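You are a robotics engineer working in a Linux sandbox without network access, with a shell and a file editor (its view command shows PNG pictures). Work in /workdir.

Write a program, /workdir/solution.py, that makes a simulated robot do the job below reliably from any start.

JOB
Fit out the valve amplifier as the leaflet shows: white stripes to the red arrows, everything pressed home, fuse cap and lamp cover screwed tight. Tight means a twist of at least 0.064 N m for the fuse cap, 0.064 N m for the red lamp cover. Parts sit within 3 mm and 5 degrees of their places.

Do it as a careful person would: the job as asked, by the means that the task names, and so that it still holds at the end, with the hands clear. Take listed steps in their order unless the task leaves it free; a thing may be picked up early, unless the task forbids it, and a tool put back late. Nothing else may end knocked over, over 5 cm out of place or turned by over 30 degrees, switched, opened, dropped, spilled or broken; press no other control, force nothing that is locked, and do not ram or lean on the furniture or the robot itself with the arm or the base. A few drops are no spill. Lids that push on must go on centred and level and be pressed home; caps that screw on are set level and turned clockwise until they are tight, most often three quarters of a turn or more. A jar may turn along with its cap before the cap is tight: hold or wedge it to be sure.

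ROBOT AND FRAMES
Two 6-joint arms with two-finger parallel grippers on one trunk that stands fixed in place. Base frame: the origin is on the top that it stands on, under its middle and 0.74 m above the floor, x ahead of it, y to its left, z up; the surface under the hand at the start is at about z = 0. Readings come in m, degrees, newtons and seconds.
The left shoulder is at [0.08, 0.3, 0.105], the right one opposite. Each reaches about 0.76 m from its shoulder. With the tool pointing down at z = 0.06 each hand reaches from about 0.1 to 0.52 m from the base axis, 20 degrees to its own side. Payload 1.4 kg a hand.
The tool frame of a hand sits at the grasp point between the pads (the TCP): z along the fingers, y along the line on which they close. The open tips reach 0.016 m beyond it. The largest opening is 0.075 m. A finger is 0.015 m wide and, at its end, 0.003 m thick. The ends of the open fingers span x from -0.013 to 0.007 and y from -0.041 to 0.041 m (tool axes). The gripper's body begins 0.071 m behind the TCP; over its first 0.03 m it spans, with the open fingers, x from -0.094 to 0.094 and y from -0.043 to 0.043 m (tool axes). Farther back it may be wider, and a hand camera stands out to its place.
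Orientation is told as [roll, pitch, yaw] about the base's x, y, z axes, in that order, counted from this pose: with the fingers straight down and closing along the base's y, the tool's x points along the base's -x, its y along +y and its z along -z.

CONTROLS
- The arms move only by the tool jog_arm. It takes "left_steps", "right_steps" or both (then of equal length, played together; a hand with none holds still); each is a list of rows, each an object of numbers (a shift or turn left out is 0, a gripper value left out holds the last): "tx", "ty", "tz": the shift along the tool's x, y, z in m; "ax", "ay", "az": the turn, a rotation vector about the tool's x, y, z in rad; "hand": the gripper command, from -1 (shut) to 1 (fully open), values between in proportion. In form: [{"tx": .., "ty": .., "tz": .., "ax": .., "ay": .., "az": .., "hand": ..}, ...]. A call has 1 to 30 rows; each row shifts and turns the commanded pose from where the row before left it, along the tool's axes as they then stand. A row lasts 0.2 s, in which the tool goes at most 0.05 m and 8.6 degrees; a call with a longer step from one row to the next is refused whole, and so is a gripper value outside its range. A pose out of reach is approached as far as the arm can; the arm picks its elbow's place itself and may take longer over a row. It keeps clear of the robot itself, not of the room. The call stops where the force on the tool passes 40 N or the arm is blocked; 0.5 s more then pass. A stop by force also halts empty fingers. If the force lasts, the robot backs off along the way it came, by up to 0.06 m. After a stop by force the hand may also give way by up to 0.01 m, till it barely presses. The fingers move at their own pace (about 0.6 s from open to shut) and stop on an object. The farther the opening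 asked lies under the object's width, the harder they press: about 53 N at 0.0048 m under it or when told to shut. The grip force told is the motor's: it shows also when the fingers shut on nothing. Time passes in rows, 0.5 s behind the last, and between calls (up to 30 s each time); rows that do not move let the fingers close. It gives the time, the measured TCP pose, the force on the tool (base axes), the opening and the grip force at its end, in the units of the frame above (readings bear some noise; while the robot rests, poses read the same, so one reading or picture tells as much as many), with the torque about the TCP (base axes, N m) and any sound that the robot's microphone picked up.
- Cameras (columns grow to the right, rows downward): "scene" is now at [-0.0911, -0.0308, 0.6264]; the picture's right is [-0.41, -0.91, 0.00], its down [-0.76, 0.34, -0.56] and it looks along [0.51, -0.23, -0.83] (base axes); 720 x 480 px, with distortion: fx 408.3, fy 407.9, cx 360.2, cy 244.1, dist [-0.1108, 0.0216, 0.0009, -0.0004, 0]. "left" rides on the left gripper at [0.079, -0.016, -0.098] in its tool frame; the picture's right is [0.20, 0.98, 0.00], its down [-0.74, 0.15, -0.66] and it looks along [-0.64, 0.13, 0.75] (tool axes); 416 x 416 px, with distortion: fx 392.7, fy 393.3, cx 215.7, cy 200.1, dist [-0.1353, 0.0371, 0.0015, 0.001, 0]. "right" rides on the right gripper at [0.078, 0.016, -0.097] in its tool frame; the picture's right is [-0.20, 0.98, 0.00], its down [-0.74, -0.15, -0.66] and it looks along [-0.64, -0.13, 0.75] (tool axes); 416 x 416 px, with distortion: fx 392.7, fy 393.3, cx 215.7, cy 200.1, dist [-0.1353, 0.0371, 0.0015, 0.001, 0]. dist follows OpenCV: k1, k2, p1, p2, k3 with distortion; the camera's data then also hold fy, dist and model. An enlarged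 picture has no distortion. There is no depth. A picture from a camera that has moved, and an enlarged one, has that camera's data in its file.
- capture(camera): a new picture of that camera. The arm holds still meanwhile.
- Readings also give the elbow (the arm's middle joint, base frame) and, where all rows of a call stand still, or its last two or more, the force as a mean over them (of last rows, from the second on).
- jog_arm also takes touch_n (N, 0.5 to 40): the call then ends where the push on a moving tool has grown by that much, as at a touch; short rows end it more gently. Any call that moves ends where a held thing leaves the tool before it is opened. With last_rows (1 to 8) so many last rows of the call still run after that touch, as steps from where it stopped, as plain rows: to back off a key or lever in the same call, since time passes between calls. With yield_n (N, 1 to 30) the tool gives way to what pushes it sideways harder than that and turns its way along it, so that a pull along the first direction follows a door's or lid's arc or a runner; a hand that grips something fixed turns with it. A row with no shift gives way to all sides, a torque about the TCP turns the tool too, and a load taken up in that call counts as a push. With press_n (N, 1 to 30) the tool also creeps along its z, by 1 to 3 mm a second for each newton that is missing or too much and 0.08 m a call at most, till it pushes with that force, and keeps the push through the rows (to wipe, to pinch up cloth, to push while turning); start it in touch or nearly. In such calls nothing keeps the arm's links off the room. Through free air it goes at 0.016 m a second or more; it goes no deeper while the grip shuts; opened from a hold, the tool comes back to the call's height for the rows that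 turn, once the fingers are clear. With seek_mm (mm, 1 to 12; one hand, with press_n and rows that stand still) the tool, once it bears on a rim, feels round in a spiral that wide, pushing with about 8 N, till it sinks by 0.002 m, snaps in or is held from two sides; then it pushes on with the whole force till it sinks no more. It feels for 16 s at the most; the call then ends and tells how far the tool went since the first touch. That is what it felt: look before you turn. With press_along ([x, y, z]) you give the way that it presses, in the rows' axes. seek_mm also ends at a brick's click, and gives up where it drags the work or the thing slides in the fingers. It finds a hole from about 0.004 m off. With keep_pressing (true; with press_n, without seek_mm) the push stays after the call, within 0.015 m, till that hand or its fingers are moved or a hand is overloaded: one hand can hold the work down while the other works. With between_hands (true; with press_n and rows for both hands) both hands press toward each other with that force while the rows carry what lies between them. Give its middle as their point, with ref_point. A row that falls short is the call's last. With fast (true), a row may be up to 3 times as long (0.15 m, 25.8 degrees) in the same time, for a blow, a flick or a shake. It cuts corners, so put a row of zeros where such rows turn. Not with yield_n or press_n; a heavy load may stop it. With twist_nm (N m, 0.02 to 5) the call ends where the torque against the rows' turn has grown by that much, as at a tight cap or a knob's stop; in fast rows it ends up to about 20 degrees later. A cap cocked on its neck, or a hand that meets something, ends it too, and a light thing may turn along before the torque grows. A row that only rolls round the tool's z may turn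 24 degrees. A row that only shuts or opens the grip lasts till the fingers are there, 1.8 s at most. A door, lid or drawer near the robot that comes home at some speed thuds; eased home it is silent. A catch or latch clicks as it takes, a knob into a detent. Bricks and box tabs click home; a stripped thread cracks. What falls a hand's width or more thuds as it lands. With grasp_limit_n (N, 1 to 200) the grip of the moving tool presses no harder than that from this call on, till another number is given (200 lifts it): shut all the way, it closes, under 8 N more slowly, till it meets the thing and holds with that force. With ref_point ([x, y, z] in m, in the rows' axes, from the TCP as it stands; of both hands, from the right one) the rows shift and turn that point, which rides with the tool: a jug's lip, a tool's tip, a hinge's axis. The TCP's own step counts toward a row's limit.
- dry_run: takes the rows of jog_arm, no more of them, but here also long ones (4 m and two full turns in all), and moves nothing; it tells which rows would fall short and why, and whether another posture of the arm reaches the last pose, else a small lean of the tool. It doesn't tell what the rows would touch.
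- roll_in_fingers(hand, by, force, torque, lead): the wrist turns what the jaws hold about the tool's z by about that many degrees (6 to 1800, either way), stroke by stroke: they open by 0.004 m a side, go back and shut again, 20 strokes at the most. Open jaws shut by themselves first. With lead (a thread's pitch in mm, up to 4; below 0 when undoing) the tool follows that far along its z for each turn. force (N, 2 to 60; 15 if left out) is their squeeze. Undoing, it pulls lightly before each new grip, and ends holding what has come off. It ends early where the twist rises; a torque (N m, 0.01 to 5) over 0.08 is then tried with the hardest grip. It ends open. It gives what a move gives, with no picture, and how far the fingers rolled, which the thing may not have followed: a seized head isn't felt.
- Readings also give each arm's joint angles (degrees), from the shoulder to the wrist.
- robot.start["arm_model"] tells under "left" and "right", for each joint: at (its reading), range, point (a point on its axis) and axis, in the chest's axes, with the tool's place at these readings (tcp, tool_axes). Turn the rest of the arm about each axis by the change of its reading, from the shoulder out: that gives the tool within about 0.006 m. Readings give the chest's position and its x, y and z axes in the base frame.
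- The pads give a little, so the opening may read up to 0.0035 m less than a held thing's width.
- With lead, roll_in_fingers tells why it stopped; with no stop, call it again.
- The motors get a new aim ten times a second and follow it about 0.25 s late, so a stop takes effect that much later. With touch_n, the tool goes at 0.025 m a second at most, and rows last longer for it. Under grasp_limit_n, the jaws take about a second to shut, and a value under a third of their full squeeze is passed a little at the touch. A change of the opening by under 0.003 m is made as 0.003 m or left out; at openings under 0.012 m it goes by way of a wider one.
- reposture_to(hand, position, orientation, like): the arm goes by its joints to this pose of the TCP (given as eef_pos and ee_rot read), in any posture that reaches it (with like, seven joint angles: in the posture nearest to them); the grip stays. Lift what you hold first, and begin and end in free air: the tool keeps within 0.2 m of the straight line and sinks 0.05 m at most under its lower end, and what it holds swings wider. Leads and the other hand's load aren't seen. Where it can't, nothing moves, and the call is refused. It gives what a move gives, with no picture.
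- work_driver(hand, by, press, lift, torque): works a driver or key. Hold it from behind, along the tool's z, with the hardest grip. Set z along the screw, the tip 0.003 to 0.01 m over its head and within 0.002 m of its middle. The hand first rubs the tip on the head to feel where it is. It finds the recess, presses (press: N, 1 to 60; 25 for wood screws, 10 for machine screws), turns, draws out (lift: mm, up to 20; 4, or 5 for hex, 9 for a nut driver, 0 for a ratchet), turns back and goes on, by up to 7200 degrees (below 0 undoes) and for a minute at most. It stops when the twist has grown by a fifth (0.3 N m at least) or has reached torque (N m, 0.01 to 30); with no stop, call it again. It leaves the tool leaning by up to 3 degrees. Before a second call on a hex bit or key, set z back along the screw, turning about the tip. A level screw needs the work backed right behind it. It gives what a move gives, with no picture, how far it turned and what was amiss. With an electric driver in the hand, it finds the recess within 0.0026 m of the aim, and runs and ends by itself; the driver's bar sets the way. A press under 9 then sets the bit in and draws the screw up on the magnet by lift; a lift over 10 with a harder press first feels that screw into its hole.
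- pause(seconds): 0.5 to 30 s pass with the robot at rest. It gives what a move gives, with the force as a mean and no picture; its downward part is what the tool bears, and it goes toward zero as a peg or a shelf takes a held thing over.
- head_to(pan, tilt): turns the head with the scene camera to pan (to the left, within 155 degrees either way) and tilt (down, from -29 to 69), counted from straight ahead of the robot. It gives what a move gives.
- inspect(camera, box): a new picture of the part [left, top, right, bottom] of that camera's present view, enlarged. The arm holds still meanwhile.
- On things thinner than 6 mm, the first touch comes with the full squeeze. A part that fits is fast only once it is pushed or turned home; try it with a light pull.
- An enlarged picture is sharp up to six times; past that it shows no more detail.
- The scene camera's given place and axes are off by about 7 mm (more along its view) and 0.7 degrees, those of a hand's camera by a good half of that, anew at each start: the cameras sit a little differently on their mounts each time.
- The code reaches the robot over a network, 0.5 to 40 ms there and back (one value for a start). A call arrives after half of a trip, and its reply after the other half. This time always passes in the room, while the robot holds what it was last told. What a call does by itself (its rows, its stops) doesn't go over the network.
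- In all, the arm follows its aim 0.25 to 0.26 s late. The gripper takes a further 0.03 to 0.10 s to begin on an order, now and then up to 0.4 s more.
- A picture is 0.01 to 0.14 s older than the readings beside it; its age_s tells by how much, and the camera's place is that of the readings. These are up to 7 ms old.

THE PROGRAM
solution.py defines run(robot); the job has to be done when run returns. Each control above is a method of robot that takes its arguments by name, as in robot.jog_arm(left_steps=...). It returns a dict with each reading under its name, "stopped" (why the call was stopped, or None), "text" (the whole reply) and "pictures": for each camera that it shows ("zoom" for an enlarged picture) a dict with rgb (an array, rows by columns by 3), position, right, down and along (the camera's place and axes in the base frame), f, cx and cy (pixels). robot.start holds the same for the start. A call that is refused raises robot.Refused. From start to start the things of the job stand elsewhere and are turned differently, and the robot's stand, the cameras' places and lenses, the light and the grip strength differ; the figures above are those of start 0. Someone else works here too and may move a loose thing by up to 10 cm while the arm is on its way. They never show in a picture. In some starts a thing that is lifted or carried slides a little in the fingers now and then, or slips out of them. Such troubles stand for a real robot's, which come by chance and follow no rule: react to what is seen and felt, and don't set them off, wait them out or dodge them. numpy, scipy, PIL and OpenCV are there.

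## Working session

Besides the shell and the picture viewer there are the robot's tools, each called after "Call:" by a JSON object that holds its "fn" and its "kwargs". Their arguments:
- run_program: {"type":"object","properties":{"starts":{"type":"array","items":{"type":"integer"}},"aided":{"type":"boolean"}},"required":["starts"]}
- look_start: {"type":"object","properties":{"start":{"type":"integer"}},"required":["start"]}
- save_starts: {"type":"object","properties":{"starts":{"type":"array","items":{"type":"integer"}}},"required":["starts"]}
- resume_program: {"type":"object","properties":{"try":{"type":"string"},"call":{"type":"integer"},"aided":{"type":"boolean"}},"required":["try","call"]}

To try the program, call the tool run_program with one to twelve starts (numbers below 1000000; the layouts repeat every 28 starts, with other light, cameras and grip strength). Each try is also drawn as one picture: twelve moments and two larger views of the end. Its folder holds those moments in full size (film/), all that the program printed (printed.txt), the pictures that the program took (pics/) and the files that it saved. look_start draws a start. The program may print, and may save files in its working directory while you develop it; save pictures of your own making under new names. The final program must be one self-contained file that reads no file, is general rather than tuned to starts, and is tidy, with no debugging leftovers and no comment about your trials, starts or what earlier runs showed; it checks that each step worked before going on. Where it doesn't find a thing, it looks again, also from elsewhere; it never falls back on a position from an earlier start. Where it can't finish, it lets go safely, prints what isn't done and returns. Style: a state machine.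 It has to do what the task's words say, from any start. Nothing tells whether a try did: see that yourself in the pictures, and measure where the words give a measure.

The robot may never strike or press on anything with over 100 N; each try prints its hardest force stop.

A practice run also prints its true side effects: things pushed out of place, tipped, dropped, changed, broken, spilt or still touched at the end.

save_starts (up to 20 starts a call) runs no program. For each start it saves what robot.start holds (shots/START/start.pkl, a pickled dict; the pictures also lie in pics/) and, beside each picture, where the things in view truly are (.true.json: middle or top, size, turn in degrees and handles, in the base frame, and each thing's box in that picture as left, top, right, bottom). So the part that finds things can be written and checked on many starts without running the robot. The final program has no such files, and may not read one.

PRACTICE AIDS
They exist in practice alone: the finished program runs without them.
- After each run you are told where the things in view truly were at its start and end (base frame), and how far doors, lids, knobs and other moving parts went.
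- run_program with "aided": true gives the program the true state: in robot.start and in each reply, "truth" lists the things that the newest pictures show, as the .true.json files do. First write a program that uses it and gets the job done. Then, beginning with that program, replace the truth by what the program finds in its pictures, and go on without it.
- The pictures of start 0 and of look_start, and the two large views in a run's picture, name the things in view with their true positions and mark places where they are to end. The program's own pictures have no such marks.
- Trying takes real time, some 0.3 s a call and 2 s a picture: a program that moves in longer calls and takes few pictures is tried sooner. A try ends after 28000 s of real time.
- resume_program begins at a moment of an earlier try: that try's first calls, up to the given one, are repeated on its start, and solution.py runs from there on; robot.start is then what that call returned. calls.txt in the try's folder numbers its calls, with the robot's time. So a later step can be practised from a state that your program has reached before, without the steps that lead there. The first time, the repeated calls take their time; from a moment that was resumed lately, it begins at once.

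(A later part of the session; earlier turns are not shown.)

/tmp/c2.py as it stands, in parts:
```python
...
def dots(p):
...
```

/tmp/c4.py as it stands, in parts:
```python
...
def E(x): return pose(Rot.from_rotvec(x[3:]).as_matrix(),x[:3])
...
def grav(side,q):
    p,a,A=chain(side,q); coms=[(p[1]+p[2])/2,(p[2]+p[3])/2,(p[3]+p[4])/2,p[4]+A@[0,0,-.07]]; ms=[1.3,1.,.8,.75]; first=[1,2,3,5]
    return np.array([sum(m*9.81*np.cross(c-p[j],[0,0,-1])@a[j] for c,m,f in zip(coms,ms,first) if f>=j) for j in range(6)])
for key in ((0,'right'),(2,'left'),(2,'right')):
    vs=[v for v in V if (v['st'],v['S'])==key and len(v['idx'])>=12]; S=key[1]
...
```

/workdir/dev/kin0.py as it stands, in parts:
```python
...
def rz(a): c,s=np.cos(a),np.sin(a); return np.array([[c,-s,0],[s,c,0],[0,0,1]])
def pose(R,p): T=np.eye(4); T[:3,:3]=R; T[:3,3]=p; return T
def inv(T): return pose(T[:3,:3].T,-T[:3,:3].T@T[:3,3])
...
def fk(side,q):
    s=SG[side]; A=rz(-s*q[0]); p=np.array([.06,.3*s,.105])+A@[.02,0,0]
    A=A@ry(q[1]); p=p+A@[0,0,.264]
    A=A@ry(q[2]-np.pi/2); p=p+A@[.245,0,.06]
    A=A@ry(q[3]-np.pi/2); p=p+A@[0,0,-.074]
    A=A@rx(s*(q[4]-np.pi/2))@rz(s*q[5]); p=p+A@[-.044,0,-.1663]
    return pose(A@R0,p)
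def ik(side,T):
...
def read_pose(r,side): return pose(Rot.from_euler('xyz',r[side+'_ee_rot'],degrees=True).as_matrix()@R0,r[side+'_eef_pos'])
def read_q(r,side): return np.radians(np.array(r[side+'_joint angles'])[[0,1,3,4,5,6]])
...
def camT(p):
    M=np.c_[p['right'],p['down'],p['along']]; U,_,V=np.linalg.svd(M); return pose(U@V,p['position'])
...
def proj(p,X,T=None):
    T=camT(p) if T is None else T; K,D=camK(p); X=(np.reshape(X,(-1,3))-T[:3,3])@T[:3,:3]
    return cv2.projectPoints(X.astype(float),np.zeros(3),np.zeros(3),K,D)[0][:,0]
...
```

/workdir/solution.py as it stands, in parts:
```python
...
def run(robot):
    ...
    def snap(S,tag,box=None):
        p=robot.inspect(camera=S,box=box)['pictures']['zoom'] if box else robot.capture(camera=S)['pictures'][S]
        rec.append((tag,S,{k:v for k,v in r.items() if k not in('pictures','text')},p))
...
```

```bash
cd /workdir; cat > /tmp/c5.py <<'E'
exec(open('/tmp/c4.py').read().split('for key in')[0])
SO=np.array([[-.002,y,.058] for y in (.14,.078,.016,-.058,-.12)]+[[.062,y,.058] for y in (.1,.038,-.028)])
DO=np.array([[-.0635+.017*np.cos(a),y+.017*np.sin(a),.0542] for y in (.154,.102,.05,-.002) for a in np.radians(np.arange(-120,121,30))])
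keys=((0,'right'),(2,'left'),(2,'right')); D=[]
for key in keys:
    S=key[1]; s0=pickle.load(open(f'/workdir/shots/{key[0]}/start.pkl','rb')); X0=inv(read_pose(s0,S))@camT(s0['pictures'][S])
    rec=[x for x in pickle.load(open(f'/workdir/runs/006_start{key[0]}/rec.pkl','rb')) if x[0]=='cal' and x[1]==S]; clk=[x[2]['clock'] for x in rec]
    d=[]
    for v in V:
        if (v['st'],v['S'])!=key or len(v['idx'])<12: continue
        q=ik(S,camT(v['p'])@inv(X0)); k=clk.index(v['r']['clock']); dq=np.sign(q-read_q(rec[k-1][2],S)) if k else np.zeros(6)
        d.append((v,q,grav(S,q),dq))
    D.append((S,X0,d,key[0]))
for name,mf,mt,md in (('offs',0,0,0),('flex',1,0,0),('flex+tanh',1,1,0),('flex+dir',1,0,1),('all',1,1,1)):
    def res(x):
        P=np.r_[SO,DO+[x[0],x[1],x[2]]]+[0,0,x[3]]; out=[]; fl=x[4:10]*mf; th=x[10:16]*mt; dr=x[16:22]*md; pri=[x[4:22]*[1]]
        for a,(S,X0,d,st) in enumerate(D):
            w=x[22+3*(st//2):25+3*(st//2)]; y=x[28+12*a:40+12*a]; W=pose(rz(w[2]),d[0][0]['c']+[w[0],w[1],0]); pri+=[y[:6]*3,y[6:9]*20,y[9:]*20,w*[0,0,20]]
            for v,q,g,dq in d:
                T=inv(W)@fk(S,q+y[:6]+fl*g+th*np.tanh(g/.1)+dr*dq)@X0@E(y[6:]); out.append((proj(v['p'],P[v['idx']],T)-v['u']).ravel())
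        return np.concatenate(pri+out)
    s=least_squares(res,np.zeros(64),loss='soft_l1',f_scale=1,x_scale='jac'); x=s.x
    print(name,'rms px',s.fun[63:].std().round(3),'geo',(x[:4]*1000).round(2),'\n  flex',np.degrees(x[4:10]).round(2),'tanh',np.degrees(x[10:16]).round(2),'dir',np.degrees(x[16:22]).round(2),'W',(x[22:28]*1000).round(1))
    for a in range(3): y=x[28+12*a:40+12*a]; print('    ',np.degrees(y[:6]).round(2),(y[6:9]*1000).round(1),np.degrees(y[9:]).round(2))
E
time python3 /tmp/c5.py
cat > /tmp/o.py <<'E'
import sys; sys.path.insert(0,'/workdir/dev'); sys.path.insert(0,'/workdir')
from kin0 import *
import json
for i in range(28):
    t=json.load(open(f'/workdir/shots/{i}/pics/000_scene.true.json'))['things']
    f=[o for o in t if o['name']=='white fuse']; print(i,f and (f[0]['centre'][:2],f[0]['yaw']),[(o['name'][:4],o['centre'][:2],o['yaw']) for o in t if o['centre'][2]>.035][:2])
E
python3 /tmp/o.py
```

```text
offs rms px 0.83 geo [ 0.25  0.03  0.35 -0.49] 
  flex [-0.  0.  0. -0.  0. -0.] tanh [-0.  0. -0.  0.  0.  0.] dir [-0. -0.  0.  0.  0.  0.] W [ 0.1 -3.4 -0.1 -5.3 -9.2  4.1]
     [ 0.2  -0.26  0.56 -1.73  1.08 -0.96] [  0.7  -0.7 -12.8] [-0.15 -0.11 -0.14]
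     [ 0.08  0.07  0.85 -0.22  1.14  0.88] [-1.3  1.7  1.3] [0.3  0.07 0.05]
     [ 0.79  0.25  0.16 -0.55  1.25  2.82] [-1.4  2.8 -4.7] [0.03 0.1  0.18]
flex rms px 0.785 geo [ 0.29  0.01  0.56 -4.91] 
  flex [ 0.    0.05 -0.12  0.72  1.19  0.  ] tanh [-0. -0. -0.  0. -0. -0.] dir [-0. -0.  0. -0. -0.  0.] W [ 0.  -3.6 -0.1 -5.5 -9.2  3.1]
     [ 0.15 -0.63  1.66 -2.17  1.06 -1.01] [  0.7  -2.4 -10.5] [-0.1  -0.11 -0.14]
     [ 0.1  -0.25  1.8  -0.59  1.13  0.86] [-1.3  0.1  3.6] [0.4  0.07 0.05]
     [ 0.8  -0.47  1.48 -1.17  1.22  2.87] [-0.8  1.7 -2.2] [0.2  0.04 0.13]
flex+tanh rms px 0.745 geo [ 0.32  0.05  0.52 -4.64] 
  flex [ 0.    0.06 -0.15  0.54  0.25  0.  ] tanh [ 0.   -0.6   1.97  0.12  0.16 -0.  ] dir [-0.  0.  0.  0. -0. -0.] W [-0.1 -3.6 -0.1 -6.  -9.5  3.5]
     [ 0.19 -0.01 -0.08 -2.3   1.08 -0.96] [  0.8  -1.9 -11. ] [-0.1  -0.13 -0.15]
     [ 0.13  0.14  0.26 -0.83  1.09  0.9 ] [-1.4  0.3  3.5] [0.37 0.08 0.06]
     [ 0.86  0.02  0.03 -1.49  1.27  2.9 ] [-1.2  2.4 -3. ] [0.21 0.11 0.19]
flex+dir rms px 0.574 geo [ 0.27 -0.02  0.58 -3.5 ] 
  flex [ 0.    0.03 -0.01  0.44  1.01 -0.  ] tanh [ 0. -0.  0.  0.  0. -0.] dir [-0.14 -0.03 -0.02 -0.02 -0.05 -0.03] W [ 0.7 -3.3 -0.1 -4.2 -9.4  5.7]
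     [ 0.18 -0.17  0.53 -1.8   1.03 -1.06] [ -0.1  -2.  -10.7] [-0.09  0.02 -0.02]
     [-0.06  0.13  0.71 -0.27  1.15  0.91] [-0.9 -0.3  3.7] [ 0.21 -0.01 -0.03]
     [ 0.68  0.09  0.35 -0.83  1.28  2.67] [-1.   2.  -3.4] [0.07 0.06 0.14]
all rms px 0.529 geo [ 0.29  0.02  0.54 -3.04] 
  flex [ 0.    0.03 -0.04  0.27  0.    0.  ] tanh [ 0.   -2.04  0.87  0.11  0.17 -0.  ] dir [-0.14 -0.03 -0.01 -0.02 -0.05 -0.04] W [ 0.6 -3.4 -0.1 -4.7 -9.7  6.2]
     [ 0.21  1.89 -0.14 -1.89  1.05 -1.01] [  0.1  -1.5 -11.2] [-0.1   0.   -0.03]
     [-0.01  1.94  0.25 -0.48  1.12  0.97] [-1.1  0.1  3.4] [ 0.2  -0.01 -0.03]
     [ 0.75  1.97 -0.02 -1.13  1.32  2.7 ] [-1.3  2.7 -4.3] [0.07 0.1  0.18]
0 ([0.283, -0.529], -86.0) [('rect', [0.391, 0.041], -90.0)]
1 ([0.268, -0.538], -90.0) []
2 ([0.268, -0.188], -90.0) [('tall', [0.391, 0.329], -90.0)]
3 ([0.26, -0.547], -90.0) []
4 ([0.268, -0.338], -90.0) [('tall', [0.391, 0.179], -90.0)]
5 [] []
6 ([0.268, -0.538], -90.0) [('tall', [0.385, -0.032], -91.0), ('rect', [0.386, 0.03], -91.0)]
7 ([0.268, -0.538], -90.0) [('tall', [0.329, 0.041], -90.0), ('rect', [0.391, 0.041], -90.0)]
8 ([0.268, -0.238], -90.0) [('shor', [0.335, 0.295], -91.0)]
9 [] [('rect', [0.391, 0.141], -90.0)]
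10 ([0.268, -0.438], -90.0) []
11 ([0.268, -0.438], -90.0) [('shor', [0.267, 0.141], -90.0)]
12 ([0.268, -0.338], -90.0) [('blue', [0.453, 0.241], -90.0), ('shor', [0.329, 0.179], -90.0)]
13 ([0.268, -0.438], -90.0) [('shor', [0.329, 0.079], -90.0)]
14 ([0.248, -0.422], -89.0) [('tall', [0.391, 0.079], -90.0)]
15 [] [('rect', [0.389, 0.16], -91.0), ('blue', [0.451, 0.159], -91.0)]
16 [] [('shor', [0.138, 0.084], 103.0)]
17 ([0.268, -0.438], -90.0) []
18 ([0.231, -0.524], -92.0) [('shor', [0.267, 0.041], -90.0)]
19 [] [('shor', [0.267, 0.341], -90.0)]
20 ([0.268, -0.438], -90.0) [('tall', [0.391, 0.079], -90.0)]
21 ([0.268, -0.438], -90.0) [('rect', [0.391, 0.141], -90.0)]
22 ([0.268, -0.538], -90.0) []
23 ([0.279, -0.325], -92.0) [('shor', [0.267, 0.241], -90.0)]
24 ([0.249, -0.321], -92.0) [('rect', [0.394, 0.227], -88.0), ('shor', [0.27, 0.223], -88.0)]
25 ([0.268, -0.438], -90.0) [('tall', [0.391, 0.079], -90.0)]
26 [] [('rect', [0.391, 0.141], -90.0), ('blue', [0.453, 0.141], -90.0)]
27 ([0.268, -0.538], -90.0) [('tall', [0.391, -0.021], -90.0)]
real	0m27.844s
user	0m36.708s
sys	0m0.172s
```

```bash
cd /workdir
mkdir -p src; cat > src/10_geometry.py <<'E'
"""Fits out the valve amplifier in the order of its leaflet."""
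import itertools
from dataclasses import dataclass, field

import cv2
import numpy as np
from scipy.spatial.transform import Rotation

# ----------------------------------------------------------------------------
# Geometry and kinematics (metres and radians; poses are 4 x 4 matrices)
# ----------------------------------------------------------------------------

DEG = np.pi / 180
UP = np.array([0.0, 0.0, 1.0])
TOOL_DOWN = np.diag([-1.0, 1.0, -1.0])
SIDES = {"left": 1, "right": -1}
JOINT_LOW = np.array([-148, -88, 2, -88, 2, -118]) * DEG
JOINT_HIGH = np.array([173, 118, 175, 88, 178, 118]) * DEG
SHOULDER_OFFSET, UPPER_ARM, FOREARM, WRIST_DROP = 0.02, 0.264, (0.245, 0.0, 0.06), 0.074
WRIST_TO_TCP = np.array([-0.044, 0.0, -0.1663])


class Trouble(Exception):
    """A step has not worked."""


def axis_turn(axis, angle):
    """Rotation matrices about the x, y or z axis (0, 1, 2) for one angle or an array of them."""
    angle = np.asarray(angle, float)
    i, j = (axis + 1) % 3, (axis + 2) % 3
    turn = np.zeros(angle.shape + (3, 3))
    turn[..., axis, axis] = 1
    turn[..., i, i] = turn[..., j, j] = np.cos(angle)
    turn[..., j, i] = np.sin(angle)
    turn[..., i, j] = -turn[..., j, i]
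    return turn


def pose(turn=np.eye(3), place=(0.0, 0.0, 0.0)):
    turn, place = np.asarray(turn), np.asarray(place)
    result = np.zeros(np.broadcast_shapes(turn.shape[:-2], place.shape[:-1]) + (4, 4))
    result[..., :3, :3], result[..., :3, 3], result[..., 3, 3] = turn, place, 1
    return result


def flat_pose(x, y, yaw, z=0.0):
    return pose(axis_turn(2, yaw), (x, y, z))


def inverse(frame):
    back = np.swapaxes(frame[..., :3, :3], -1, -2)
    return pose(back, -(back @ frame[..., :3, 3:])[..., 0])


def apply(frame, points):
    return np.asarray(points, float) @ np.swapaxes(frame[..., :3, :3], -1, -2) + (
        frame[..., None, :3, 3] if frame.ndim > 2 else frame[:3, 3])


def shifted(frame, shift):
    result = np.array(frame)
    result[..., :3, 3] += shift
    return result


def from_step(step):
    """The pose made by a shift and a rotation vector."""
    return pose(cv2.Rodrigues(np.asarray(step[3:], float))[0], step[:3])


def step_between(start, end):
    """Shift and rotation vector from one pose to another, in the axes of the first."""
    change = inverse(start) @ end
    return np.concatenate([change[..., :3, 3], Rotation.from_matrix(change[..., :3, :3]).as_rotvec()], -1)


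def unit(vector):
    return vector / np.maximum(np.linalg.norm(vector, axis=-1, keepdims=True), 1e-12)


def wrap(angle):
    return (angle + np.pi) % (2 * np.pi) - np.pi


def heading(vector):
    return np.arctan2(vector[..., 1], vector[..., 0])


def along_axis(axis, place, hint=UP):
    """A pose whose z is the axis and whose x lies toward the hint."""
    z = unit(np.asarray(axis, float))
    if abs(z @ unit(np.asarray(hint, float))) > 0.99:
        hint = np.eye(3)[np.argmin(abs(z))]
    x = unit(hint - z * (z @ hint))
    return pose(np.column_stack([x, np.cross(z, x), z]), place)


def arm_root(side):
    return np.array([0.06, 0.3 * SIDES[side], 0.105])


def link_frames(side, joints):
    """Frames of the upper arm, forearm, wrist, wrist's end and tool."""
    sign, q = SIDES[side], np.moveaxis(np.asarray(joints), -1, 0)
    turn = axis_turn(2, -sign * q[0])
    place = arm_root(side) + turn[..., 0] * SHOULDER_OFFSET
    frames = []
    for bend, link in ((q[1], (0, 0, UPPER_ARM)), (q[2] - np.pi / 2, FOREARM), (q[3] - np.pi / 2, (0, 0, -WRIST_DROP))):
        turn = turn @ axis_turn(1, bend)
        frames.append(pose(turn, place))
        place = place + turn @ np.array(link)
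    turn = turn @ axis_turn(0, sign * (q[4] - np.pi / 2))
    frames.append(pose(turn, place))
    turn = turn @ axis_turn(2, sign * q[5])
    return frames + [pose(turn @ TOOL_DOWN, place + turn @ WRIST_TO_TCP)]


def tool_pose(side, joints):
    return link_frames(side, joints)[-1]


def joints_for(side, tool):
    """Elbow-up joint angles for tool poses; not a number where the arm is too short."""
    sign, turn = SIDES[side], tool[..., :3, :3] @ TOOL_DOWN
    wrist = tool[..., :3, 3] - turn @ WRIST_TO_TCP - arm_root(side)
    swing = heading(wrist)
    rest = axis_turn(2, -swing) @ turn
    pitch = np.arctan2(rest[..., 0, 2], rest[..., 2, 2])
    out = np.hypot(wrist[..., 0], wrist[..., 1]) - SHOULDER_OFFSET + WRIST_DROP * np.sin(pitch)
    up = wrist[..., 2] + WRIST_DROP * np.cos(pitch)
    fore = np.linalg.norm(FOREARM)
    cosine = (out ** 2 + up ** 2 - UPPER_ARM ** 2 - fore ** 2) / (2 * UPPER_ARM * fore)
    bend = np.arccos(np.where(abs(cosine) <= 1, cosine, np.nan))
    shoulder = np.arctan2(out, up) - np.arctan2(fore * np.sin(bend), UPPER_ARM + fore * cosine)
    elbow = bend + np.arctan2(FOREARM[2], FOREARM[0])
    return np.stack([-sign * swing, shoulder, elbow, pitch + np.pi - shoulder - elbow,
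                     np.pi / 2 - sign * np.arcsin(np.clip(rest[..., 1, 2], -1, 1)),
                     sign * np.arctan2(rest[..., 1, 0], rest[..., 1, 1])], -1)


def joint_margin(joints):
    """How far a posture is from the joints' ends and from the stretched or sideways-locked arm."""
    low = np.maximum(JOINT_LOW, np.array([-148, -88, 30, -88, 12, -118]) * DEG)
    high = np.minimum(JOINT_HIGH, np.array([173, 118, 175, 88, 168, 118]) * DEG)
    return np.nan_to_num(np.minimum(joints - low, high - joints).min(-1), nan=-1.0)


def gravity_torques(side, joints):
    """Rough torque of the arm's own weight about each joint."""
    upper, fore, wrist, end, tool = link_frames(side, joints)
    places = [frame[:3, 3] for frame in (upper, fore, wrist, end)]
    masses = [(1.3, (places[0] + places[1]) / 2), (1.0, (places[1] + places[2]) / 2),
              (0.8, (places[2] + places[3]) / 2), (0.75, places[3] + 0.07 * tool[:3, 2])]
    axes = [upper[:3, 1]] * 3 + [end[:3, 0] * SIDES[side]]
    torques = np.zeros(6)
    for k, (place, axis) in enumerate(zip(places, axes)):
        lever = sum(mass * (centre - place) for mass, centre in masses[k:])
        torques[k + 1] = 9.81 * (lever[0] * axis[1] - lever[1] * axis[0])
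    return torques


def slopes(function, point, size=1e-5):
    """Value and Jacobian of a function, by differences."""
    value = function(point)
    return value, np.stack([(function(point + size * e) - value) / size for e in np.eye(len(point))], -1)

E
cat > src/20_calibration.py <<'E'

# ----------------------------------------------------------------------------
# Pictures, and the calibration of arms and cameras against the chassis
# ----------------------------------------------------------------------------

DECK_Z, SOCKET_Z = 0.0555, 0.059
FRONT_SOCKETS = [(-0.002, y) for y in (0.136, 0.074, 0.012, -0.062, -0.124)]
BACK_SOCKETS = [(0.062, y) for y in (0.096, 0.034, -0.032)]
SHAFTS = [(-0.0635, y) for y in (0.150, 0.098, 0.046, -0.006)]
PIN_HOLES = [(0.00875 * np.cos(a), 0.00875 * np.sin(a)) for a in np.arange(22.5, 360, 45) * DEG]
DIAL_DOTS = [(0.017 * np.cos(a), 0.017 * np.sin(a)) for a in np.arange(-120, 121, 30) * DEG]


class Picture:
    """A picture with its lens and the best known pose of its camera."""

    def __init__(self, camera, data):
        self.camera, self.rgb = camera, np.asarray(data["rgb"])
        self.size = np.array(self.rgb.shape[1::-1])
        self.focal = np.array([data["f"], data.get("fy", data["f"])])
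        self.centre = np.array([data["cx"], data["cy"]])
        self.distortion = np.asarray(data.get("dist", np.zeros(5)), float)
        left, _, right = np.linalg.svd(np.column_stack([data["right"], data["down"], data["along"]]))
        self.told = pose(left @ right, data["position"])
        self.frame = self.told

    def project(self, points, frame=None):
        """Pixels of points; far outside of the picture for points that the camera cannot see."""
        frame = self.frame if frame is None else frame
        local = (np.asarray(points) - frame[:3, 3]) @ frame[:3, :3]
        depth = np.maximum(local[..., 2], 1e-4)
        x, y = local[..., 0] / depth, local[..., 1] / depth
        square = x * x + y * y
        if self.distortion.any():
            k1, k2, p1, p2 = self.distortion[:4]
            gain = 1 + np.minimum(square, 2.5) * (k1 + k2 * np.minimum(square, 2.5))
            x, y = (x * gain + 2 * p1 * x * y + p2 * (square + 2 * x * x),
                    y * gain + 2 * p2 * x * y + p1 * (square + 2 * y * y))
        pixels = np.stack([x, y], -1) * self.focal + self.centre
        return np.where(((local[..., 2] > 0.01) & (square < 3))[..., None], pixels, -1e4)

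    def rays(self, pixels):
        lens = np.array([[self.focal[0], 0, self.centre[0]], [0, self.focal[1], self.centre[1]], [0, 0, 1]])
        flat = cv2.undistortPointsIter(np.reshape(pixels, (-1, 1, 2)).astype(float), lens, self.distortion,
                                       None, None, (cv2.TERM_CRITERIA_COUNT, 20, 0))[:, 0]
        return np.column_stack([flat, np.ones(len(flat))]) @ self.frame[:3, :3].T

    def on_level(self, pixels, z):
        rays = self.rays(pixels)
        return self.frame[:3, 3] + rays * (z - self.frame[2, 3]) / rays[:, 2:]

    def holds(self, pixels, border=1):
        return np.all((pixels >= border) & (pixels <= self.size - 1 - border), -1)

    def scale_at(self, point):
        """Metres for each pixel at that point."""
        return np.linalg.norm(point - self.frame[:3, 3], axis=-1) / self.focal[0]


def sample(image, pixels):
    """Image values at an array of pixels, interpolated."""
    flat = pixels.reshape(-1, 2).astype(np.float32)
    width = 1024
    padded = np.resize(flat, (-(-len(flat) // width) * width, 2)).reshape(-1, width, 2)
    values = cv2.remap(image, padded, None, cv2.INTER_LINEAR, borderMode=cv2.BORDER_REPLICATE)
    return values.reshape((-1,) + image.shape[2:])[:len(flat)].reshape(pixels.shape[:-1] + image.shape[2:])


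def level_grid(x_range, y_range, z, step):
    x, y = np.meshgrid(np.arange(*x_range, step), np.arange(*y_range, step), indexing="ij")
    return np.stack([x, y, np.full(x.shape, z)], -1)


def peak_of(scores):
    """Best score and its place between the cells, or None where that lies on the border."""
    i, j = np.unravel_index(np.argmax(scores), scores.shape)
    if not (0 < i < scores.shape[0] - 1 and 0 < j < scores.shape[1] - 1):
        return None
    place = []
    for k, (a, b, c) in ((i, scores[i - 1:i + 2, j]), (j, scores[i, j - 1:j + 2])):
        place.append(k + 0.5 * (a - c) / min(a - 2 * b + c, -1e-9))
    return scores[i, j], np.array(place)


def pattern(half, step, ground, discs):
    """A square drawing of discs, each given as x, y, radius and shade."""
    cells = np.arange(-round(half / step), round(half / step) + 1) * step
    drawing = np.full((len(cells), len(cells)), ground, np.float32)
    for x, y, radius, shade in discs:
        cover = np.clip((radius - np.hypot(cells[:, None] - x, cells - y)) / (1.5 * step) + 0.5, 0, 1)
        drawing += (cover * (shade - drawing)).astype(np.float32)
    return drawing


def find_pattern(picture, grey, frame, centre, drawing, step, reach, least):
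    """The pixel at which a flat pattern shows that is expected round a point of the frame."""
    cells = np.arange(-(len(drawing) // 2 + round(reach / step)), len(drawing) // 2 + round(reach / step) + 1) * step
    grid = np.stack(np.broadcast_arrays(cells[:, None], cells, 0.0), -1) + centre
    pixels = picture.project(apply(frame, grid))
    patch = sample(grey, pixels)
    found = peak_of(cv2.matchTemplate(patch, drawing, cv2.TM_CCOEFF_NORMED))
    if found is None or found[0] < least or patch.std() < 6:
        return None
    pixel = picture.project(apply(frame, centre + np.append(found[1] - round(reach / step), 0) * step))
    return pixel if picture.holds(pixel, 0.6 * step * len(drawing) / 2 / picture.scale_at(apply(frame, centre))) else None


def chassis_marks(picture, chassis, reach=None):
    """Points of the chassis and their pixels: whole sockets and dials within a reach, else single holes and dots."""
    grey = picture.rgb.min(2).astype(np.float32)
    if reach:
        step = 0.0006
        socket = pattern(0.019, step, 0.5, [(0, 0, 0.0158, 1), (0, 0, 0.0042, 0), (-0.004, 0, 0.002, 0)]
                         + [(x, y, 0.0014, 0.1) for x, y in PIN_HOLES])
        dial = cv2.GaussianBlur(pattern(0.019, step, 0, [(x, y, 0.0014, 1) for x, y in DIAL_DOTS]), (0, 0), 1)
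        wanted = [((x, y, SOCKET_Z), socket, 0.7) for x, y in FRONT_SOCKETS + BACK_SOCKETS]
        wanted += [((x, y, DECK_Z), dial, 0.45) for x, y in SHAFTS]
    else:
        step, reach = 0.0003, 0.0018
        hole = cv2.GaussianBlur(pattern(0.0027, step, 1, [(0, 0, 0.0014, 0)]), (0, 0), 1)
        dot = cv2.GaussianBlur(pattern(0.003, step, 0, [(0, 0, 0.001, 1)]), (0, 0), 1.3)
        wanted = [((x + u, y + v, SOCKET_Z), hole, 0.8) for x, y in FRONT_SOCKETS + BACK_SOCKETS for u, v in PIN_HOLES]
        wanted += [((x + u, y + v, DECK_Z), dot, 0.8) for x, y in SHAFTS for u, v in DIAL_DOTS]
    points, pixels = [], []
    for centre, drawing, least in wanted:
        place = apply(chassis, centre)
        if unit(picture.frame[:3, 3] - place)[2] > 0.2 and picture.holds(picture.project(place), 0):
            pixel = find_pattern(picture, grey, chassis, np.array(centre), drawing, step, reach, least)
            if pixel is not None:
                points.append(centre)
                pixels.append(pixel)
    return np.reshape(points, (-1, 3)), np.reshape(pixels, (-1, 2))


class Calibration:
    """A Kalman filter over the chassis' pose, the cameras' mounts and the errors of the joints.

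    Each camera also has a passing error that is forgotten as its joints move on, so that
    the latest look at the chassis counts most while the arm stays near that posture.
    """

    PASSING = {"scene": np.array([3e-4] * 3 + [0.03 * DEG] * 3), "arm": np.array([0.1, 0.06, 0.06, 0.12, 0.14, 0.1]) * DEG}
    MOUNT_SPREAD = [0.003, 0.003, 0.008] + [0.35 * DEG] * 3

    def __init__(self, start):
        blocks = {"chassis": ([0, 0, 0], [0.02, 0.02, 0.05]),
                  "scene mount": ([0] * 6, [0.005, 0.005, 0.015] + [0.6 * DEG] * 3),
                  "scene passing": ([0] * 6, self.PASSING["scene"])}
        self.nominal_mount, self.joints, self.play = {}, {}, {}
        for side in SIDES:
            blocks[side + " mount"] = ([0] * 6, self.MOUNT_SPREAD)
            blocks[side + " zero"] = ([0] * 6, np.array([0.7, 0.7, 0.7, 1.5, 1.5, 2.5]) * DEG)
            blocks[side + " flex"] = (np.array([0, 0.03, 0.03, 0.3, 0.3, 0]) * DEG, np.array([0, 0.05, 0.05, 0.3, 0.3, 0]) * DEG)
            blocks[side + " play"] = (np.array([0.12, 0.03, 0.02, 0.02, 0.05, 0.04]) * DEG,
                                      np.array([0.06, 0.02, 0.02, 0.04, 0.05, 0.05]) * DEG)
            blocks[side + " sag"] = (np.array([0, 0, 0, 0.11, 0.15, 0]) * DEG, np.array([0, 0, 0, 0.1, 0.1, 0]) * DEG)
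            blocks[side + " passing"] = ([0] * 6, self.PASSING["arm"])
            tool = read_tool(start, side)
            self.nominal_mount[side] = inverse(tool) @ Picture(side, start["pictures"][side]).told
            self.joints[side], self.play[side] = joints_for(side, tool), np.zeros(6)
        ends = np.cumsum([len(mean) for mean, _ in blocks.values()])
        self.at = {name: np.arange(end - len(blocks[name][0]), end) for name, end in zip(blocks, ends)}
        self.state = np.concatenate([mean for mean, _ in blocks.values()]).astype(float)
        self.covariance = np.diag(np.concatenate([spread for _, spread in blocks.values()]) ** 2 + 1e-14)

    @property
    def chassis(self):
        return flat_pose(*self.state[self.at["chassis"]])

    def forget(self, block, kept, spread):
        index = self.at[block]
        self.state[index] *= kept
        gain = np.ones(len(self.state))
        gain[index] = kept
        self.covariance *= np.outer(gain, gain)
        self.covariance[index, index] += (1 - np.square(kept)) * np.square(spread)

    def place_chassis(self, x, y, yaw):
        self.forget("chassis", 0.0, [0.015, 0.015, 0.04])
        self.state[self.at["chassis"]] = x, y, yaw

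    def head_moved(self):
        self.forget("scene passing", 0.0, self.PASSING["scene"])

    def arm_moved(self, side, joints):
        change = joints - self.joints[side]
        self.joints[side] = joints
        self.play[side] = np.clip(self.play[side] - change / (0.15 * DEG), -1, 1)
        self.forget(side + " passing", np.exp(-abs(change) / (12 * DEG)), self.PASSING["arm"])

    def joint_errors(self, side, torques, state=None):
        state = self.state if state is None else state
        zero, flex, play, sag, passing = (state[self.at[f"{side} {name}"]] for name in ("zero", "flex", "play", "sag", "passing"))
        return zero + flex * torques + play * self.play[side] + sag * np.tanh(torques / 0.1) + passing

    def true_joints(self, side, read):
        return read + self.joint_errors(side, gravity_torques(side, read))

    def read_joints(self, side, true):
        rough = true - self.joint_errors(side, gravity_torques(side, true))
        return true - self.joint_errors(side, gravity_torques(side, rough))

    def mount(self, side, state=None):
        state = self.state if state is None else state
        return self.nominal_mount[side] @ from_step(state[self.at[side + " mount"]])

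    def camera_model(self, picture):
        """The camera's true pose as a function of the filter's state."""
        side = picture.camera
        if side == "scene":
            return lambda state: picture.told @ from_step(state[self.at["scene mount"]] + state[self.at["scene passing"]])
        read = joints_for(side, picture.told @ inverse(self.nominal_mount[side]))
        torques = gravity_torques(side, read)
        return lambda state: tool_pose(side, read + self.joint_errors(side, torques, state)) @ self.mount(side, state)

    def locate(self, picture):
        picture.frame = self.camera_model(picture)(self.state)

    def fitted(self, picture, points, pixels, noise):
        """State, covariance and pixel misses after taking in where points of the chassis show."""
        camera = self.camera_model(picture)
        used = np.concatenate([index for name, index in self.at.items() if name.startswith((picture.camera, "chassis"))])
        state, weights = self.state.copy(), np.ones(len(points))

        def seen_from(values):
            trial = state.copy()
            trial[used] = values
            return inverse(flat_pose(*trial[self.at["chassis"]])) @ camera(trial)

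        for turn in range(4):
            frame = seen_from(state[used])
            if turn < 2:
                moves = np.zeros((6, len(state)))
                moves[:, used] = step_between(frame, np.array([seen_from(state[used] + 1e-5 * e) for e in np.eye(len(used))])).T / 1e-5
            expected, pixel_slopes = slopes(lambda step: picture.project(points, frame @ from_step(step)), np.zeros(6))
            misses = np.linalg.norm(pixels - expected, axis=1)
            if turn:
                weights = 1 / (1 + (misses / (2.5 * noise)) ** 2) ** 2
            scale = (np.sqrt(weights) / noise)[:, None]
            rows, triangle = np.linalg.qr((pixel_slopes * scale[..., None]).reshape(-1, 6))
            measure = triangle @ moves
            gain = np.linalg.solve(measure @ self.covariance @ measure.T + np.eye(len(measure)), measure @ self.covariance).T
            state = self.state + gain @ (rows.T @ ((pixels - expected) * scale).ravel() + measure @ (state - self.state))
        covariance = self.covariance - gain @ measure @ self.covariance
        return state, (covariance + covariance.T) / 2, misses

    def take_in(self, picture, reach=None):
        """Refines the calibration from a picture of the chassis; returns how many marks agree."""
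        self.locate(picture)
        chassis, count = self.chassis, 0
        scale = picture.scale_at(chassis[:3, 3] + UP * DECK_Z)
        for search in ([reach, 0.004] if reach else []):
            points, pixels = chassis_marks(picture, chassis, search)
            if len(points) < 2:
                break
            state = self.fitted(picture, points, pixels, max(0.0008 / scale, 0.5))[0]
            picture.frame, chassis = self.camera_model(picture)(state), flat_pose(*state[self.at["chassis"]])
        points, pixels = chassis_marks(picture, chassis)
        if len(points) >= 5:
            noise = max(0.00015 / scale, 0.35)
            state, covariance, misses = self.fitted(picture, points, pixels, noise)
            count = int(np.sum(misses < 2.5 * noise))
            if count >= max(5, 0.6 * len(points)):
                self.state, self.covariance = state, covariance
            else:
                count = 0
        self.locate(picture)
        return count


def read_tool(reply, side):
    turn = Rotation.from_euler("xyz", reply[side + "_ee_rot"], degrees=True).as_matrix()
    return pose(turn @ TOOL_DOWN, reply[side + "_eef_pos"])


def find_chassis(picture):
    """The chassis' x, y and yaw from its eight white sockets in a wide picture, or None."""
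    step = 0.003
    grid = level_grid((0.0, 0.8), (-0.8, 0.8), SOCKET_Z, step)
    pixels = picture.project(grid)
    grey = sample(picture.rgb.min(2).astype(np.float32), pixels) * picture.holds(pixels)
    socket = pattern(0.024, step, 0.5, [(0, 0, 0.0158, 1), (0, 0, 0.005, 0.4)])
    match = cv2.matchTemplate(np.pad(grey.astype(np.float32), len(socket) // 2), socket, cv2.TM_CCOEFF_NORMED)
    match = cv2.dilate(np.clip(np.nan_to_num(match), 0, 1), np.ones((2, 2))) ** 2
    best = (0.0, None)
    for yaw in np.arange(-45, 45.1, 1.5) * DEG:
        offsets = np.round(np.array(FRONT_SOCKETS + BACK_SOCKETS) @ axis_turn(2, yaw)[:2, :2].T / step).astype(int)
        total = sum(np.roll(match, -offset, (0, 1)) for offset in offsets)
        cell = np.unravel_index(np.argmax(total), total.shape)
        best = max(best, (total[cell], (*grid[cell][:2], yaw)), key=lambda entry: entry[0])
    return best[1] if best[0] > 2.5 else None

E
cat > build.sh <<'E'
#!/bin/bash
# build.sh            -> pure solution.py ;  build.sh dev/xxx.py -> dev wrapper as solution.py
cd /workdir; cat src/*.py > dev/sol.py
if [ -n "$1" ]; then cp $1 solution.py; else cp dev/sol.py solution.py; fi
E
chmod +x build.sh; ./build.sh; cat > /tmp/t1.py <<'E'
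import sys,pickle,time; sys.path.insert(0,'/workdir/dev')
from sol import *
np.set_printoptions(precision=2,suppress=True,linewidth=170)
for i in range(28):
    s=pickle.load(open(f'/workdir/shots/{i}/start.pkl','rb')); c=find_chassis(Picture('scene',s['pictures']['scene'])); print(i,c and np.array(c)*[100,100,57],end=' ')
for st in (0,2):
    s=pickle.load(open(f'/workdir/shots/{st}/start.pkl','rb')); C=Calibration(s); C.place_chassis(*find_chassis(Picture('scene',s['pictures']['scene']))); out=[]
    t=time.time()
    for tag,S,r,p in pickle.load(open(f'/workdir/runs/006_start{st}/rec.pkl','rb')):
        if tag not in('cal','chassis'): continue
        P=Picture(S,p)
        if S!='scene': C.arm_moved(S,joints_for(S,read_tool(r,S)))
        C.locate(P); a=inverse(C.chassis)@P.frame; n=C.take_in(P,.025); b=inverse(C.chassis)@P.frame
        X=[[0,0,.13]]; out.append('%s%d:%.1f/%.2f'%(S[0],n,np.linalg.norm(apply(a,X)-apply(b,X))*1000,np.linalg.norm(step_between(a,b)[3:])/DEG))
    print('\n',time.time()-t,' '.join(out))
    for k,v in C.at.items():
        if 'passing' not in k and (st or 'left' not in k): print(k,C.state[v]*([1e3,1e3,57.3] if k=='chassis' else [1e3]*3+[57.3]*3 if 'mount' in k else 57.3))
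E
python3 /tmp/t1.py
```

```text
0 [ 34.5 -27.2   0. ] 1 [ 35.7 -28.1   0. ] 2 [33.6  8.8  0. ] 3 [ 34.5 -26.6   0. ] 4 [33.3 -6.8  0. ] 5 [ 28.5  -12.2    1.49] 6 [ 34.8 -27.8   0. ] 7 [ 33.  -27.5   0. ] 8 [35.1  2.5  0. ] 9 [ 34.8 -17.    0. ] 10 [ 35.1 -16.7   0. ] 11 [ 33.6 -17.6   0. ] 12 [34.5 -7.1  0. ] 13 [ 34.5 -17.3   0. ] 14 [ 33.9  -17.     1.49] 15 [ 36.3 -18.8   0. ] 16 [ 33.6 -27.8   0. ] 17 [ 34.2 -18.5   0. ] 18 [ 33.   -26.3   -1.49] 19 [33.9  2.5  0. ] 20 [ 33.3 -17.9   0. ] 21 [ 33.6 -17.3   0. ] 22 [ 34.8 -28.1   0. ] 23 [33.  -8.3  0. ] 24 [34.2 -7.7  0. ] 25 [ 34.2 -18.8   0. ] 26 [ 34.2 -17.9   0. ] 27 [ 33.6  -26.9   -1.49] 
 3.6791820526123047 s99:8.3/0.66 r89:14.8/2.45 r79:2.4/0.32 r64:2.8/0.38 r92:0.8/0.20 r89:0.9/0.26 r46:1.4/0.26 r84:1.1/0.20 r68:0.4/0.20 r71:0.5/0.15 r62:0.8/0.36 r32:0.2/0.19 r36:0.3/0.13 r77:1.8/0.48 r75:0.5/0.17 r63:1.3/0.27 r64:0.6/0.25 r57:0.5/0.25 r60:0.7/0.20 r66:0.8/0.25 r81:0.7/0.25 r80:0.3/0.20 r62:0.1/0.05 r37:0.2/0.10 r79:0.9/0.28 r50:1.0/0.36 r90:1.0/0.44 r68:0.6/0.08 r58:0.5/0.26 r80:0.4/0.27 r37:0.5/0.18 r49:0.4/0.08 r45:0.1/0.07 r80:0.3/0.17 r56:0.7/0.18 r75:0.9/0.37 r77:0.5/0.15 r80:0.1/0.09 r67:0.3/0.07 r50:0.6/0.17 r90:0.4/0.23
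chassis [ 347.95 -278.52    0.04]
scene mount [-2.67 -3.58 -1.77 -0.05  0.38 -0.54]
right mount [  0.31  -1.23 -11.27  -0.18  -0.01  -0.14]
right zero [ 0.29  0.18 -0.31 -1.52  0.97 -0.92]
right flex [ 0.   -0.02  0.03 -0.02 -0.19  0.  ]
right play [ 0.12  0.02  0.01  0.01  0.04 -0.  ]
right sag [ 0.    0.   -0.    0.04  0.    0.  ]

 4.812281608581543 s96:10.7/0.62 l75:10.5/1.78 l90:0.3/0.27 l39:0.7/0.23 l70:0.7/0.24 l80:2.0/0.28 l98:0.6/0.25 l47:0.9/0.15 l69:0.3/0.08 l45:0.9/0.16 l42:0.5/0.10 l86:0.7/0.22 l78:0.2/0.06 l68:0.2/0.12 l76:1.7/0.26 l67:0.8/0.19 l83:1.1/0.15 l48:0.5/0.10 l58:0.8/0.11 l48:0.7/0.21 l70:0.4/0.15 l61:1.0/0.15 l57:2.1/0.39 l74:0.6/0.13 l60:1.2/0.18 l28:0.4/0.19 l69:1.8/0.19 r15:4.1/2.48 r20:1.4/0.25 r15:1.2/0.24 r76:2.4/0.24 r58:0.3/0.07 r9:0.1/0.03 r84:0.3/0.09 r26:0.6/0.10 r93:0.1/0.08 r30:0.1/0.07 r20:0.5/0.16 r14:0.4/0.09 r78:0.7/0.09 r81:0.5/0.05 r36:0.1/0.13 r57:0.3/0.06 r40:0.3/0.19 r83:0.3/0.11 r81:0.2/0.04 r80:0.2/0.09 r31:0.2/0.11 r26:0.8/0.22 r59:0.9/0.09 r78:0.6/0.18 r53:0.6/0.16 r78:0.2/0.08
chassis [341.34  73.82   0.18]
scene mount [ 6.17 -2.65 -3.59 -0.08  0.5  -0.29]
left mount [-0.8   0.37  3.32  0.2  -0.13 -0.06]
left zero [ 0.13 -0.04 -0.2   0.08  1.38  0.91]
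left flex [0.   0.03 0.09 0.08 0.06 0.  ]
left play [0.14 0.02 0.02 0.03 0.07 0.05]
left sag [ 0.   -0.   -0.    0.06  0.1   0.  ]
right mount [-1.64  2.47 -3.58  0.08  0.19  0.29]
right zero [ 0.67 -0.2  -0.11 -0.44  1.37  2.7 ]
right flex [0.   0.03 0.01 0.25 0.23 0.  ]
right play [0.16 0.04 0.02 0.04 0.08 0.06]
right sag [ 0.   -0.   -0.    0.12  0.12  0.  ]
```

```bash
cd /workdir; cat > src/30_rig.py <<'E'

# ----------------------------------------------------------------------------
# The robot, moved in true (calibrated) poses
# ----------------------------------------------------------------------------

FULL_OPENING = 0.075
ROW_SECONDS = 0.2
ROW_KEYS = ("tx", "ty", "tz", "ax", "ay", "az")


def straight_poses(start, end, count):
    """Evenly spaced poses after the start, up to the end."""
    step = step_between(start, end)
    shares = np.arange(1, count + 1)[:, None] / count
    return start @ pose(Rotation.from_rotvec(shares * step[3:]).as_matrix(), shares * step[:3])


class Rig:
    """The arms, the head and the cameras."""

    def __init__(self, robot):
        self.robot, self.reply = robot, robot.start
        self.calibration = Calibration(robot.start)
        self.commanded = {side: read_tool(robot.start, side) for side in SIDES}
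        self.lenses = {name: Picture(name, data) for name, data in robot.start["pictures"].items()}
        self.aim = {side: FULL_OPENING for side in SIDES}

    def call(self, control, **arguments):
        try:
            reply = getattr(self.robot, control)(**arguments)
        except self.robot.Refused as refusal:
            raise Trouble(f"{control} was refused: {refusal}") from None
        if "left_eef_pos" in reply:
            self.reply = reply
            for side in SIDES:
                self.calibration.arm_moved(side, self.read_joints(side))
        return reply

    def read_joints(self, side):
        joints = joints_for(side, read_tool(self.reply, side))
        told = np.array(self.reply[side + "_joint angles"])[[0, 1, 3, 4, 5, 6]] * DEG
        return joints if np.all(abs(joints - told) < 1 * DEG) else told

    def joints(self, side):
        return self.calibration.true_joints(side, self.read_joints(side))

    def tool(self, side):
        return tool_pose(side, self.joints(side))

    def width(self, side):
        return self.reply[side + "_width"]

    def force(self, side):
        return np.array(self.reply[side + "_contact_force"])

    # Looking

    def turn_head(self, point):
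        offset = point - self.lenses["scene"].told[:3, 3]
        tilt = np.arctan2(-offset[2], np.hypot(offset[0], offset[1]))
        self.call("head_to", pan=float(np.clip(heading(offset) / DEG, -150, 150)), tilt=float(np.clip(tilt / DEG, -25, 68)))
        self.calibration.head_moved()
        return self.look("scene")

    def look(self, camera):
        picture = Picture(camera, self.call("capture", camera=camera)["pictures"][camera])
        self.calibration.locate(picture)
        self.lenses[camera] = picture
        return picture

    def lens(self, camera):
        """The camera as it stands now, for telling where things will show."""
        lens = self.lenses[camera]
        view = Picture.__new__(Picture)
        view.__dict__.update(lens.__dict__)
        if camera != "scene":
            view.told = read_tool(self.reply, camera) @ self.calibration.nominal_mount[camera]
        self.calibration.locate(view)
        return view

    def look_closely(self, camera, points, border=0.01):
        """An enlarged picture of these points, or None if they are out of view."""
        lens, points = self.lens(camera), np.reshape(points, (-1, 3))
        pixels = lens.project(points)
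        if pixels.min() < -2000 or not lens.holds(pixels.mean(0), 4):
            return None
        half = (np.ptp(pixels, axis=0) / 2 + border / lens.scale_at(points.mean(0)))
        half = np.maximum(half, lens.size / 12)
        middle = (pixels.min(0) + pixels.max(0)) / 2
        low, high = np.maximum(middle - half, 0), np.minimum(middle + half, lens.size - 1)
        if np.all(high - low > 0.8 * lens.size):
            return self.look(camera)
        reply = self.call("inspect", camera=camera, box=[int(round(v)) for v in (*low, *high)])
        picture = Picture(camera, reply["pictures"]["zoom"])
        self.calibration.locate(picture)
        return picture

    # Moving

    def jog(self, side, joints, opening=None, **options):
        """Runs through true postures, one for each row; returns the last reply."""
        joints = np.reshape(joints, (-1, 6))
        shares = np.linspace(0, 1, len(joints) + 1)[1:, None]
        anchors = np.unique(np.r_[np.arange(0, len(joints), 5), len(joints) - 1])
        errors = np.array([joints[k] - self.calibration.read_joints(side, joints[k]) for k in anchors])
        errors = np.column_stack([np.interp(np.arange(len(joints)), anchors, column) for column in errors.T])
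        poses = tool_pose(side, joints - errors)
        steps = step_between(np.concatenate([self.commanded[side][None], poses[:-1]]), poses)
        rows = [dict(zip(ROW_KEYS, map(float, step))) for step in steps]
        if opening is not None:
            rows[0]["hand"] = self.grip_command(side, opening)
        for first in range(0, len(rows), 30):
            reply = self.call("jog_arm", **{side + "_steps": rows[first:first + 30]}, **options)
            if reply["stopped"]:
                break
        reached = read_tool(self.reply, side)
        gap = step_between(poses[-1], reached)
        followed = not reply["stopped"] and "press_n" not in options and np.linalg.norm(gap[:3]) < 0.015
        self.commanded[side] = poses[-1] @ from_step(0.3 * gap) if followed else reached
        return reply

    def grip_command(self, side, opening):
        self.aim[side] = float(np.clip(opening, 0, FULL_OPENING))
        return 2 * self.aim[side] / FULL_OPENING - 1

    def glide(self, side, target, speed=0.1, opening=None, **options):
        """Moves the tool in a straight line, easing off at the end."""
        start = self.tool(side)
        step = step_between(start, target)
        count = max(1, int(np.ceil(max(np.linalg.norm(step[:3]) / (speed * ROW_SECONDS), np.linalg.norm(step[3:]) / (6 * DEG)))))
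        joints = joints_for(side, straight_poses(start, target, count))
        if np.isnan(joints).any():
            raise Trouble("a pose is out of reach")
        return self.jog(side, joints, opening, **options)

    def settle(self, side, target, tolerance=0.0006, point=(0, 0, 0), tries=4):
        """Corrects the soft arm until a point of the tool is where the target has it; returns the miss."""
        for attempt in range(tries + 1):
            tool = self.tool(side)
            miss = np.linalg.norm(apply(tool, point) - apply(target, point))
            twist = np.linalg.norm(step_between(tool, target)[3:])
            if (miss < tolerance and twist < 0.8 * DEG) or attempt == tries:
                return miss
            self.commanded[side] = read_tool(self.reply, side)
            if self.glide(side, target)["stopped"]:
                raise Trouble("the hand met something")

    def stay(self, side, count=1, opening=None, **options):
        """Rows that leave the tool where it is, for the fingers or for pressing."""
        rows = [{"tz": 0.0} for _ in range(count)]
        if opening is not None:
            rows[0]["hand"] = self.grip_command(side, opening)
        reply = self.call("jog_arm", **{side + "_steps": rows}, **options)
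        if reply["stopped"] or "press_n" in options:
            self.commanded[side] = read_tool(reply, side)
        return reply

E
cat > dev/exp.py <<'E'
import sys,time,pickle,warnings; sys.path.insert(0,'/workdir/dev'); warnings.simplefilter('ignore')
from sol import *
np.set_printoptions(precision=1,suppress=True,linewidth=200)
_f=open('log.txt','w'); _t=time.time()
def L(*a): print('%4.0f'%(time.time()-_t),*a,file=_f,flush=True)
def extra(r): return ' | '.join(l for l in r['text'].split('\n') if not l.startswith(('left_','right_','chest','head','clock','left joints','right joints','truth')))
def tl(p,yaw=0,tilt=0,side=0,roll=0): return pose(axis_turn(2,yaw*DEG)@axis_turn(1,-tilt*DEG)@axis_turn(0,side*DEG)@axis_turn(2,roll*DEG)@TOOL_DOWN,p)
def jgo(rig,S,q1,v=.045,w=8,**k):
    if np.ndim(q1)==2: q1=joints_for(S,q1)
    if joint_margin(q1)<0: L('LIMIT',q1/DEG)
    q0=rig.joints(S); n=1
    while True:
        qs=q0+(q1-q0)*np.linspace(0,1,n+1)[:,None]; T=tool_pose(S,qs); d=step_between(T[:-1],T[1:])
        if np.linalg.norm(d[:,:3],axis=1).max()<v and np.linalg.norm(d[:,3:],axis=1).max()<w*DEG: break
        n+=1
    r=rig.jog(S,qs[1:],**k)
    if r['stopped']: L('STOP',r['stopped'])
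    return r
def up(rig,S):
    q=rig.joints(S); jgo(rig,S,np.r_[q[0],np.array([-30,85,70,90,0])*DEG])
def park(rig,S,a=-25): up(rig,S); jgo(rig,S,np.array([a,-55,100,70,90,0])*DEG)
def calib(rig,S,n=7):
    rng=np.random.default_rng(0); C=rig.calibration; M=C.nominal_mount[S]
    for roll,side,tilt in [(0,0,10),(-45,-25,0),(-90,0,15),(-40,25,5),(40,-25,15),(90,0,0),(45,25,10)][:n]:
        for k in range(2000):
            look=apply(C.chassis,[rng.uniform(-.04,.03),rng.uniform(-.03,.1),.055]); az=heading(look-arm_root(S))/DEG
            T=tl([0,0,0],az,tilt+rng.uniform(0,k/40),side,roll); T[:3,3]=look-T[:3,:3]@(M[:3,3]+M[:3,2]*rng.uniform(.2,.3+k/5000))
            if joint_margin(joints_for(S,T))>4*DEG and T[2,3]>.15 and T[0,3]<C.chassis[0,3]+.08 and np.hypot(*(T[:2,3]-arm_root(S)[:2]))>.14: break
        else: continue
        jgo(rig,S,T); L('cal',S,C.take_in(rig.look(S),.025))
def begin(robot,a=(-25,-25)):
    rig=Rig(robot); C=rig.calibration; C.place_chassis(*find_chassis(rig.lenses['scene']))
    for S,x in zip(SIDES,a): park(rig,S,x)
    rig.turn_head(C.chassis[:3,3]); p=rig.look_closely('scene',apply(C.chassis,[[x,y,.055] for x in(-.09,.09) for y in(-.17,.17)])); L('scene',C.take_in(p,.025))
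    return rig
def truth(r,name,near=None):
    t=[o for o in r['truth'] if o['name']==name]
    if near is not None: t.sort(key=lambda o:np.linalg.norm(np.array(o['centre'])-near))
    return t[0] if t else None
def tr(r,name,near=None):
    o=truth(r,name,near); return o and (o['centre'],o['yaw'],o['tilt'])
E
cat > dev/e1.py <<'E'
import sys; sys.path.insert(0,'/workdir/dev')
from exp import *
def run(robot):
    rig=begin(robot,(-25,-15)); rec=[]; seen={}
    for pt in ([.3,-.3,0],[.3,.3,0],[.35,0,0]):
        rig.turn_head(np.array(pt)); r=robot.capture(camera='scene')
        for o in r['truth']:
            key=(o['name'],*o.get('centre',[]))
            if key in seen: continue
            seen[key]=o; c=np.array(o['centre']); L(o)
            if max(o['size'])>.15: continue
            p=rig.look_closely('scene',c,.06)
            if p is not None: rec.append((o,p))
    C=rig.calibration
    for y in (-.12,0.,.12):
        p=rig.look_closely('scene',apply(C.chassis,[0,y,.07]),.1); rec.append(({'name':'chassis','frame':C.chassis},p))
    for b in ([-.0635,-.11,.07],[-.0635,0,.06]):
        p=rig.look_closely('scene',apply(C.chassis,b),.04); rec.append(({'name':'chassis','frame':C.chassis},p))
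    r=robot.capture(camera='scene')
    rig.turn_head(np.array([.5,.15,.5])); c=rig.lenses['scene'].frame; rt,dn,a=c[:3,:3].T; S='left'
    p=c[:3,3]+a*.42
    for sg in (1,-1):
      for ang in (0,30,-30,60,-60):
        z=rt*np.cos(ang*DEG)+dn*np.sin(ang*DEG); T=pose(np.c_[np.cross(sg*a,z),sg*a,z],p+rt*.05)
        if joint_margin(joints_for(S,T))>3*DEG:
            up(rig,S); jgo(rig,S,T,opening=0); rec.append(({'name':'hand','T':rig.tool(S)},rig.look_closely('scene',apply(T,[-.02,0,-.08]),.13))); break
    pickle.dump(rec,open('rec.pkl','wb'))
E
./build.sh dev/e1.py
```

```text
(no output)
```

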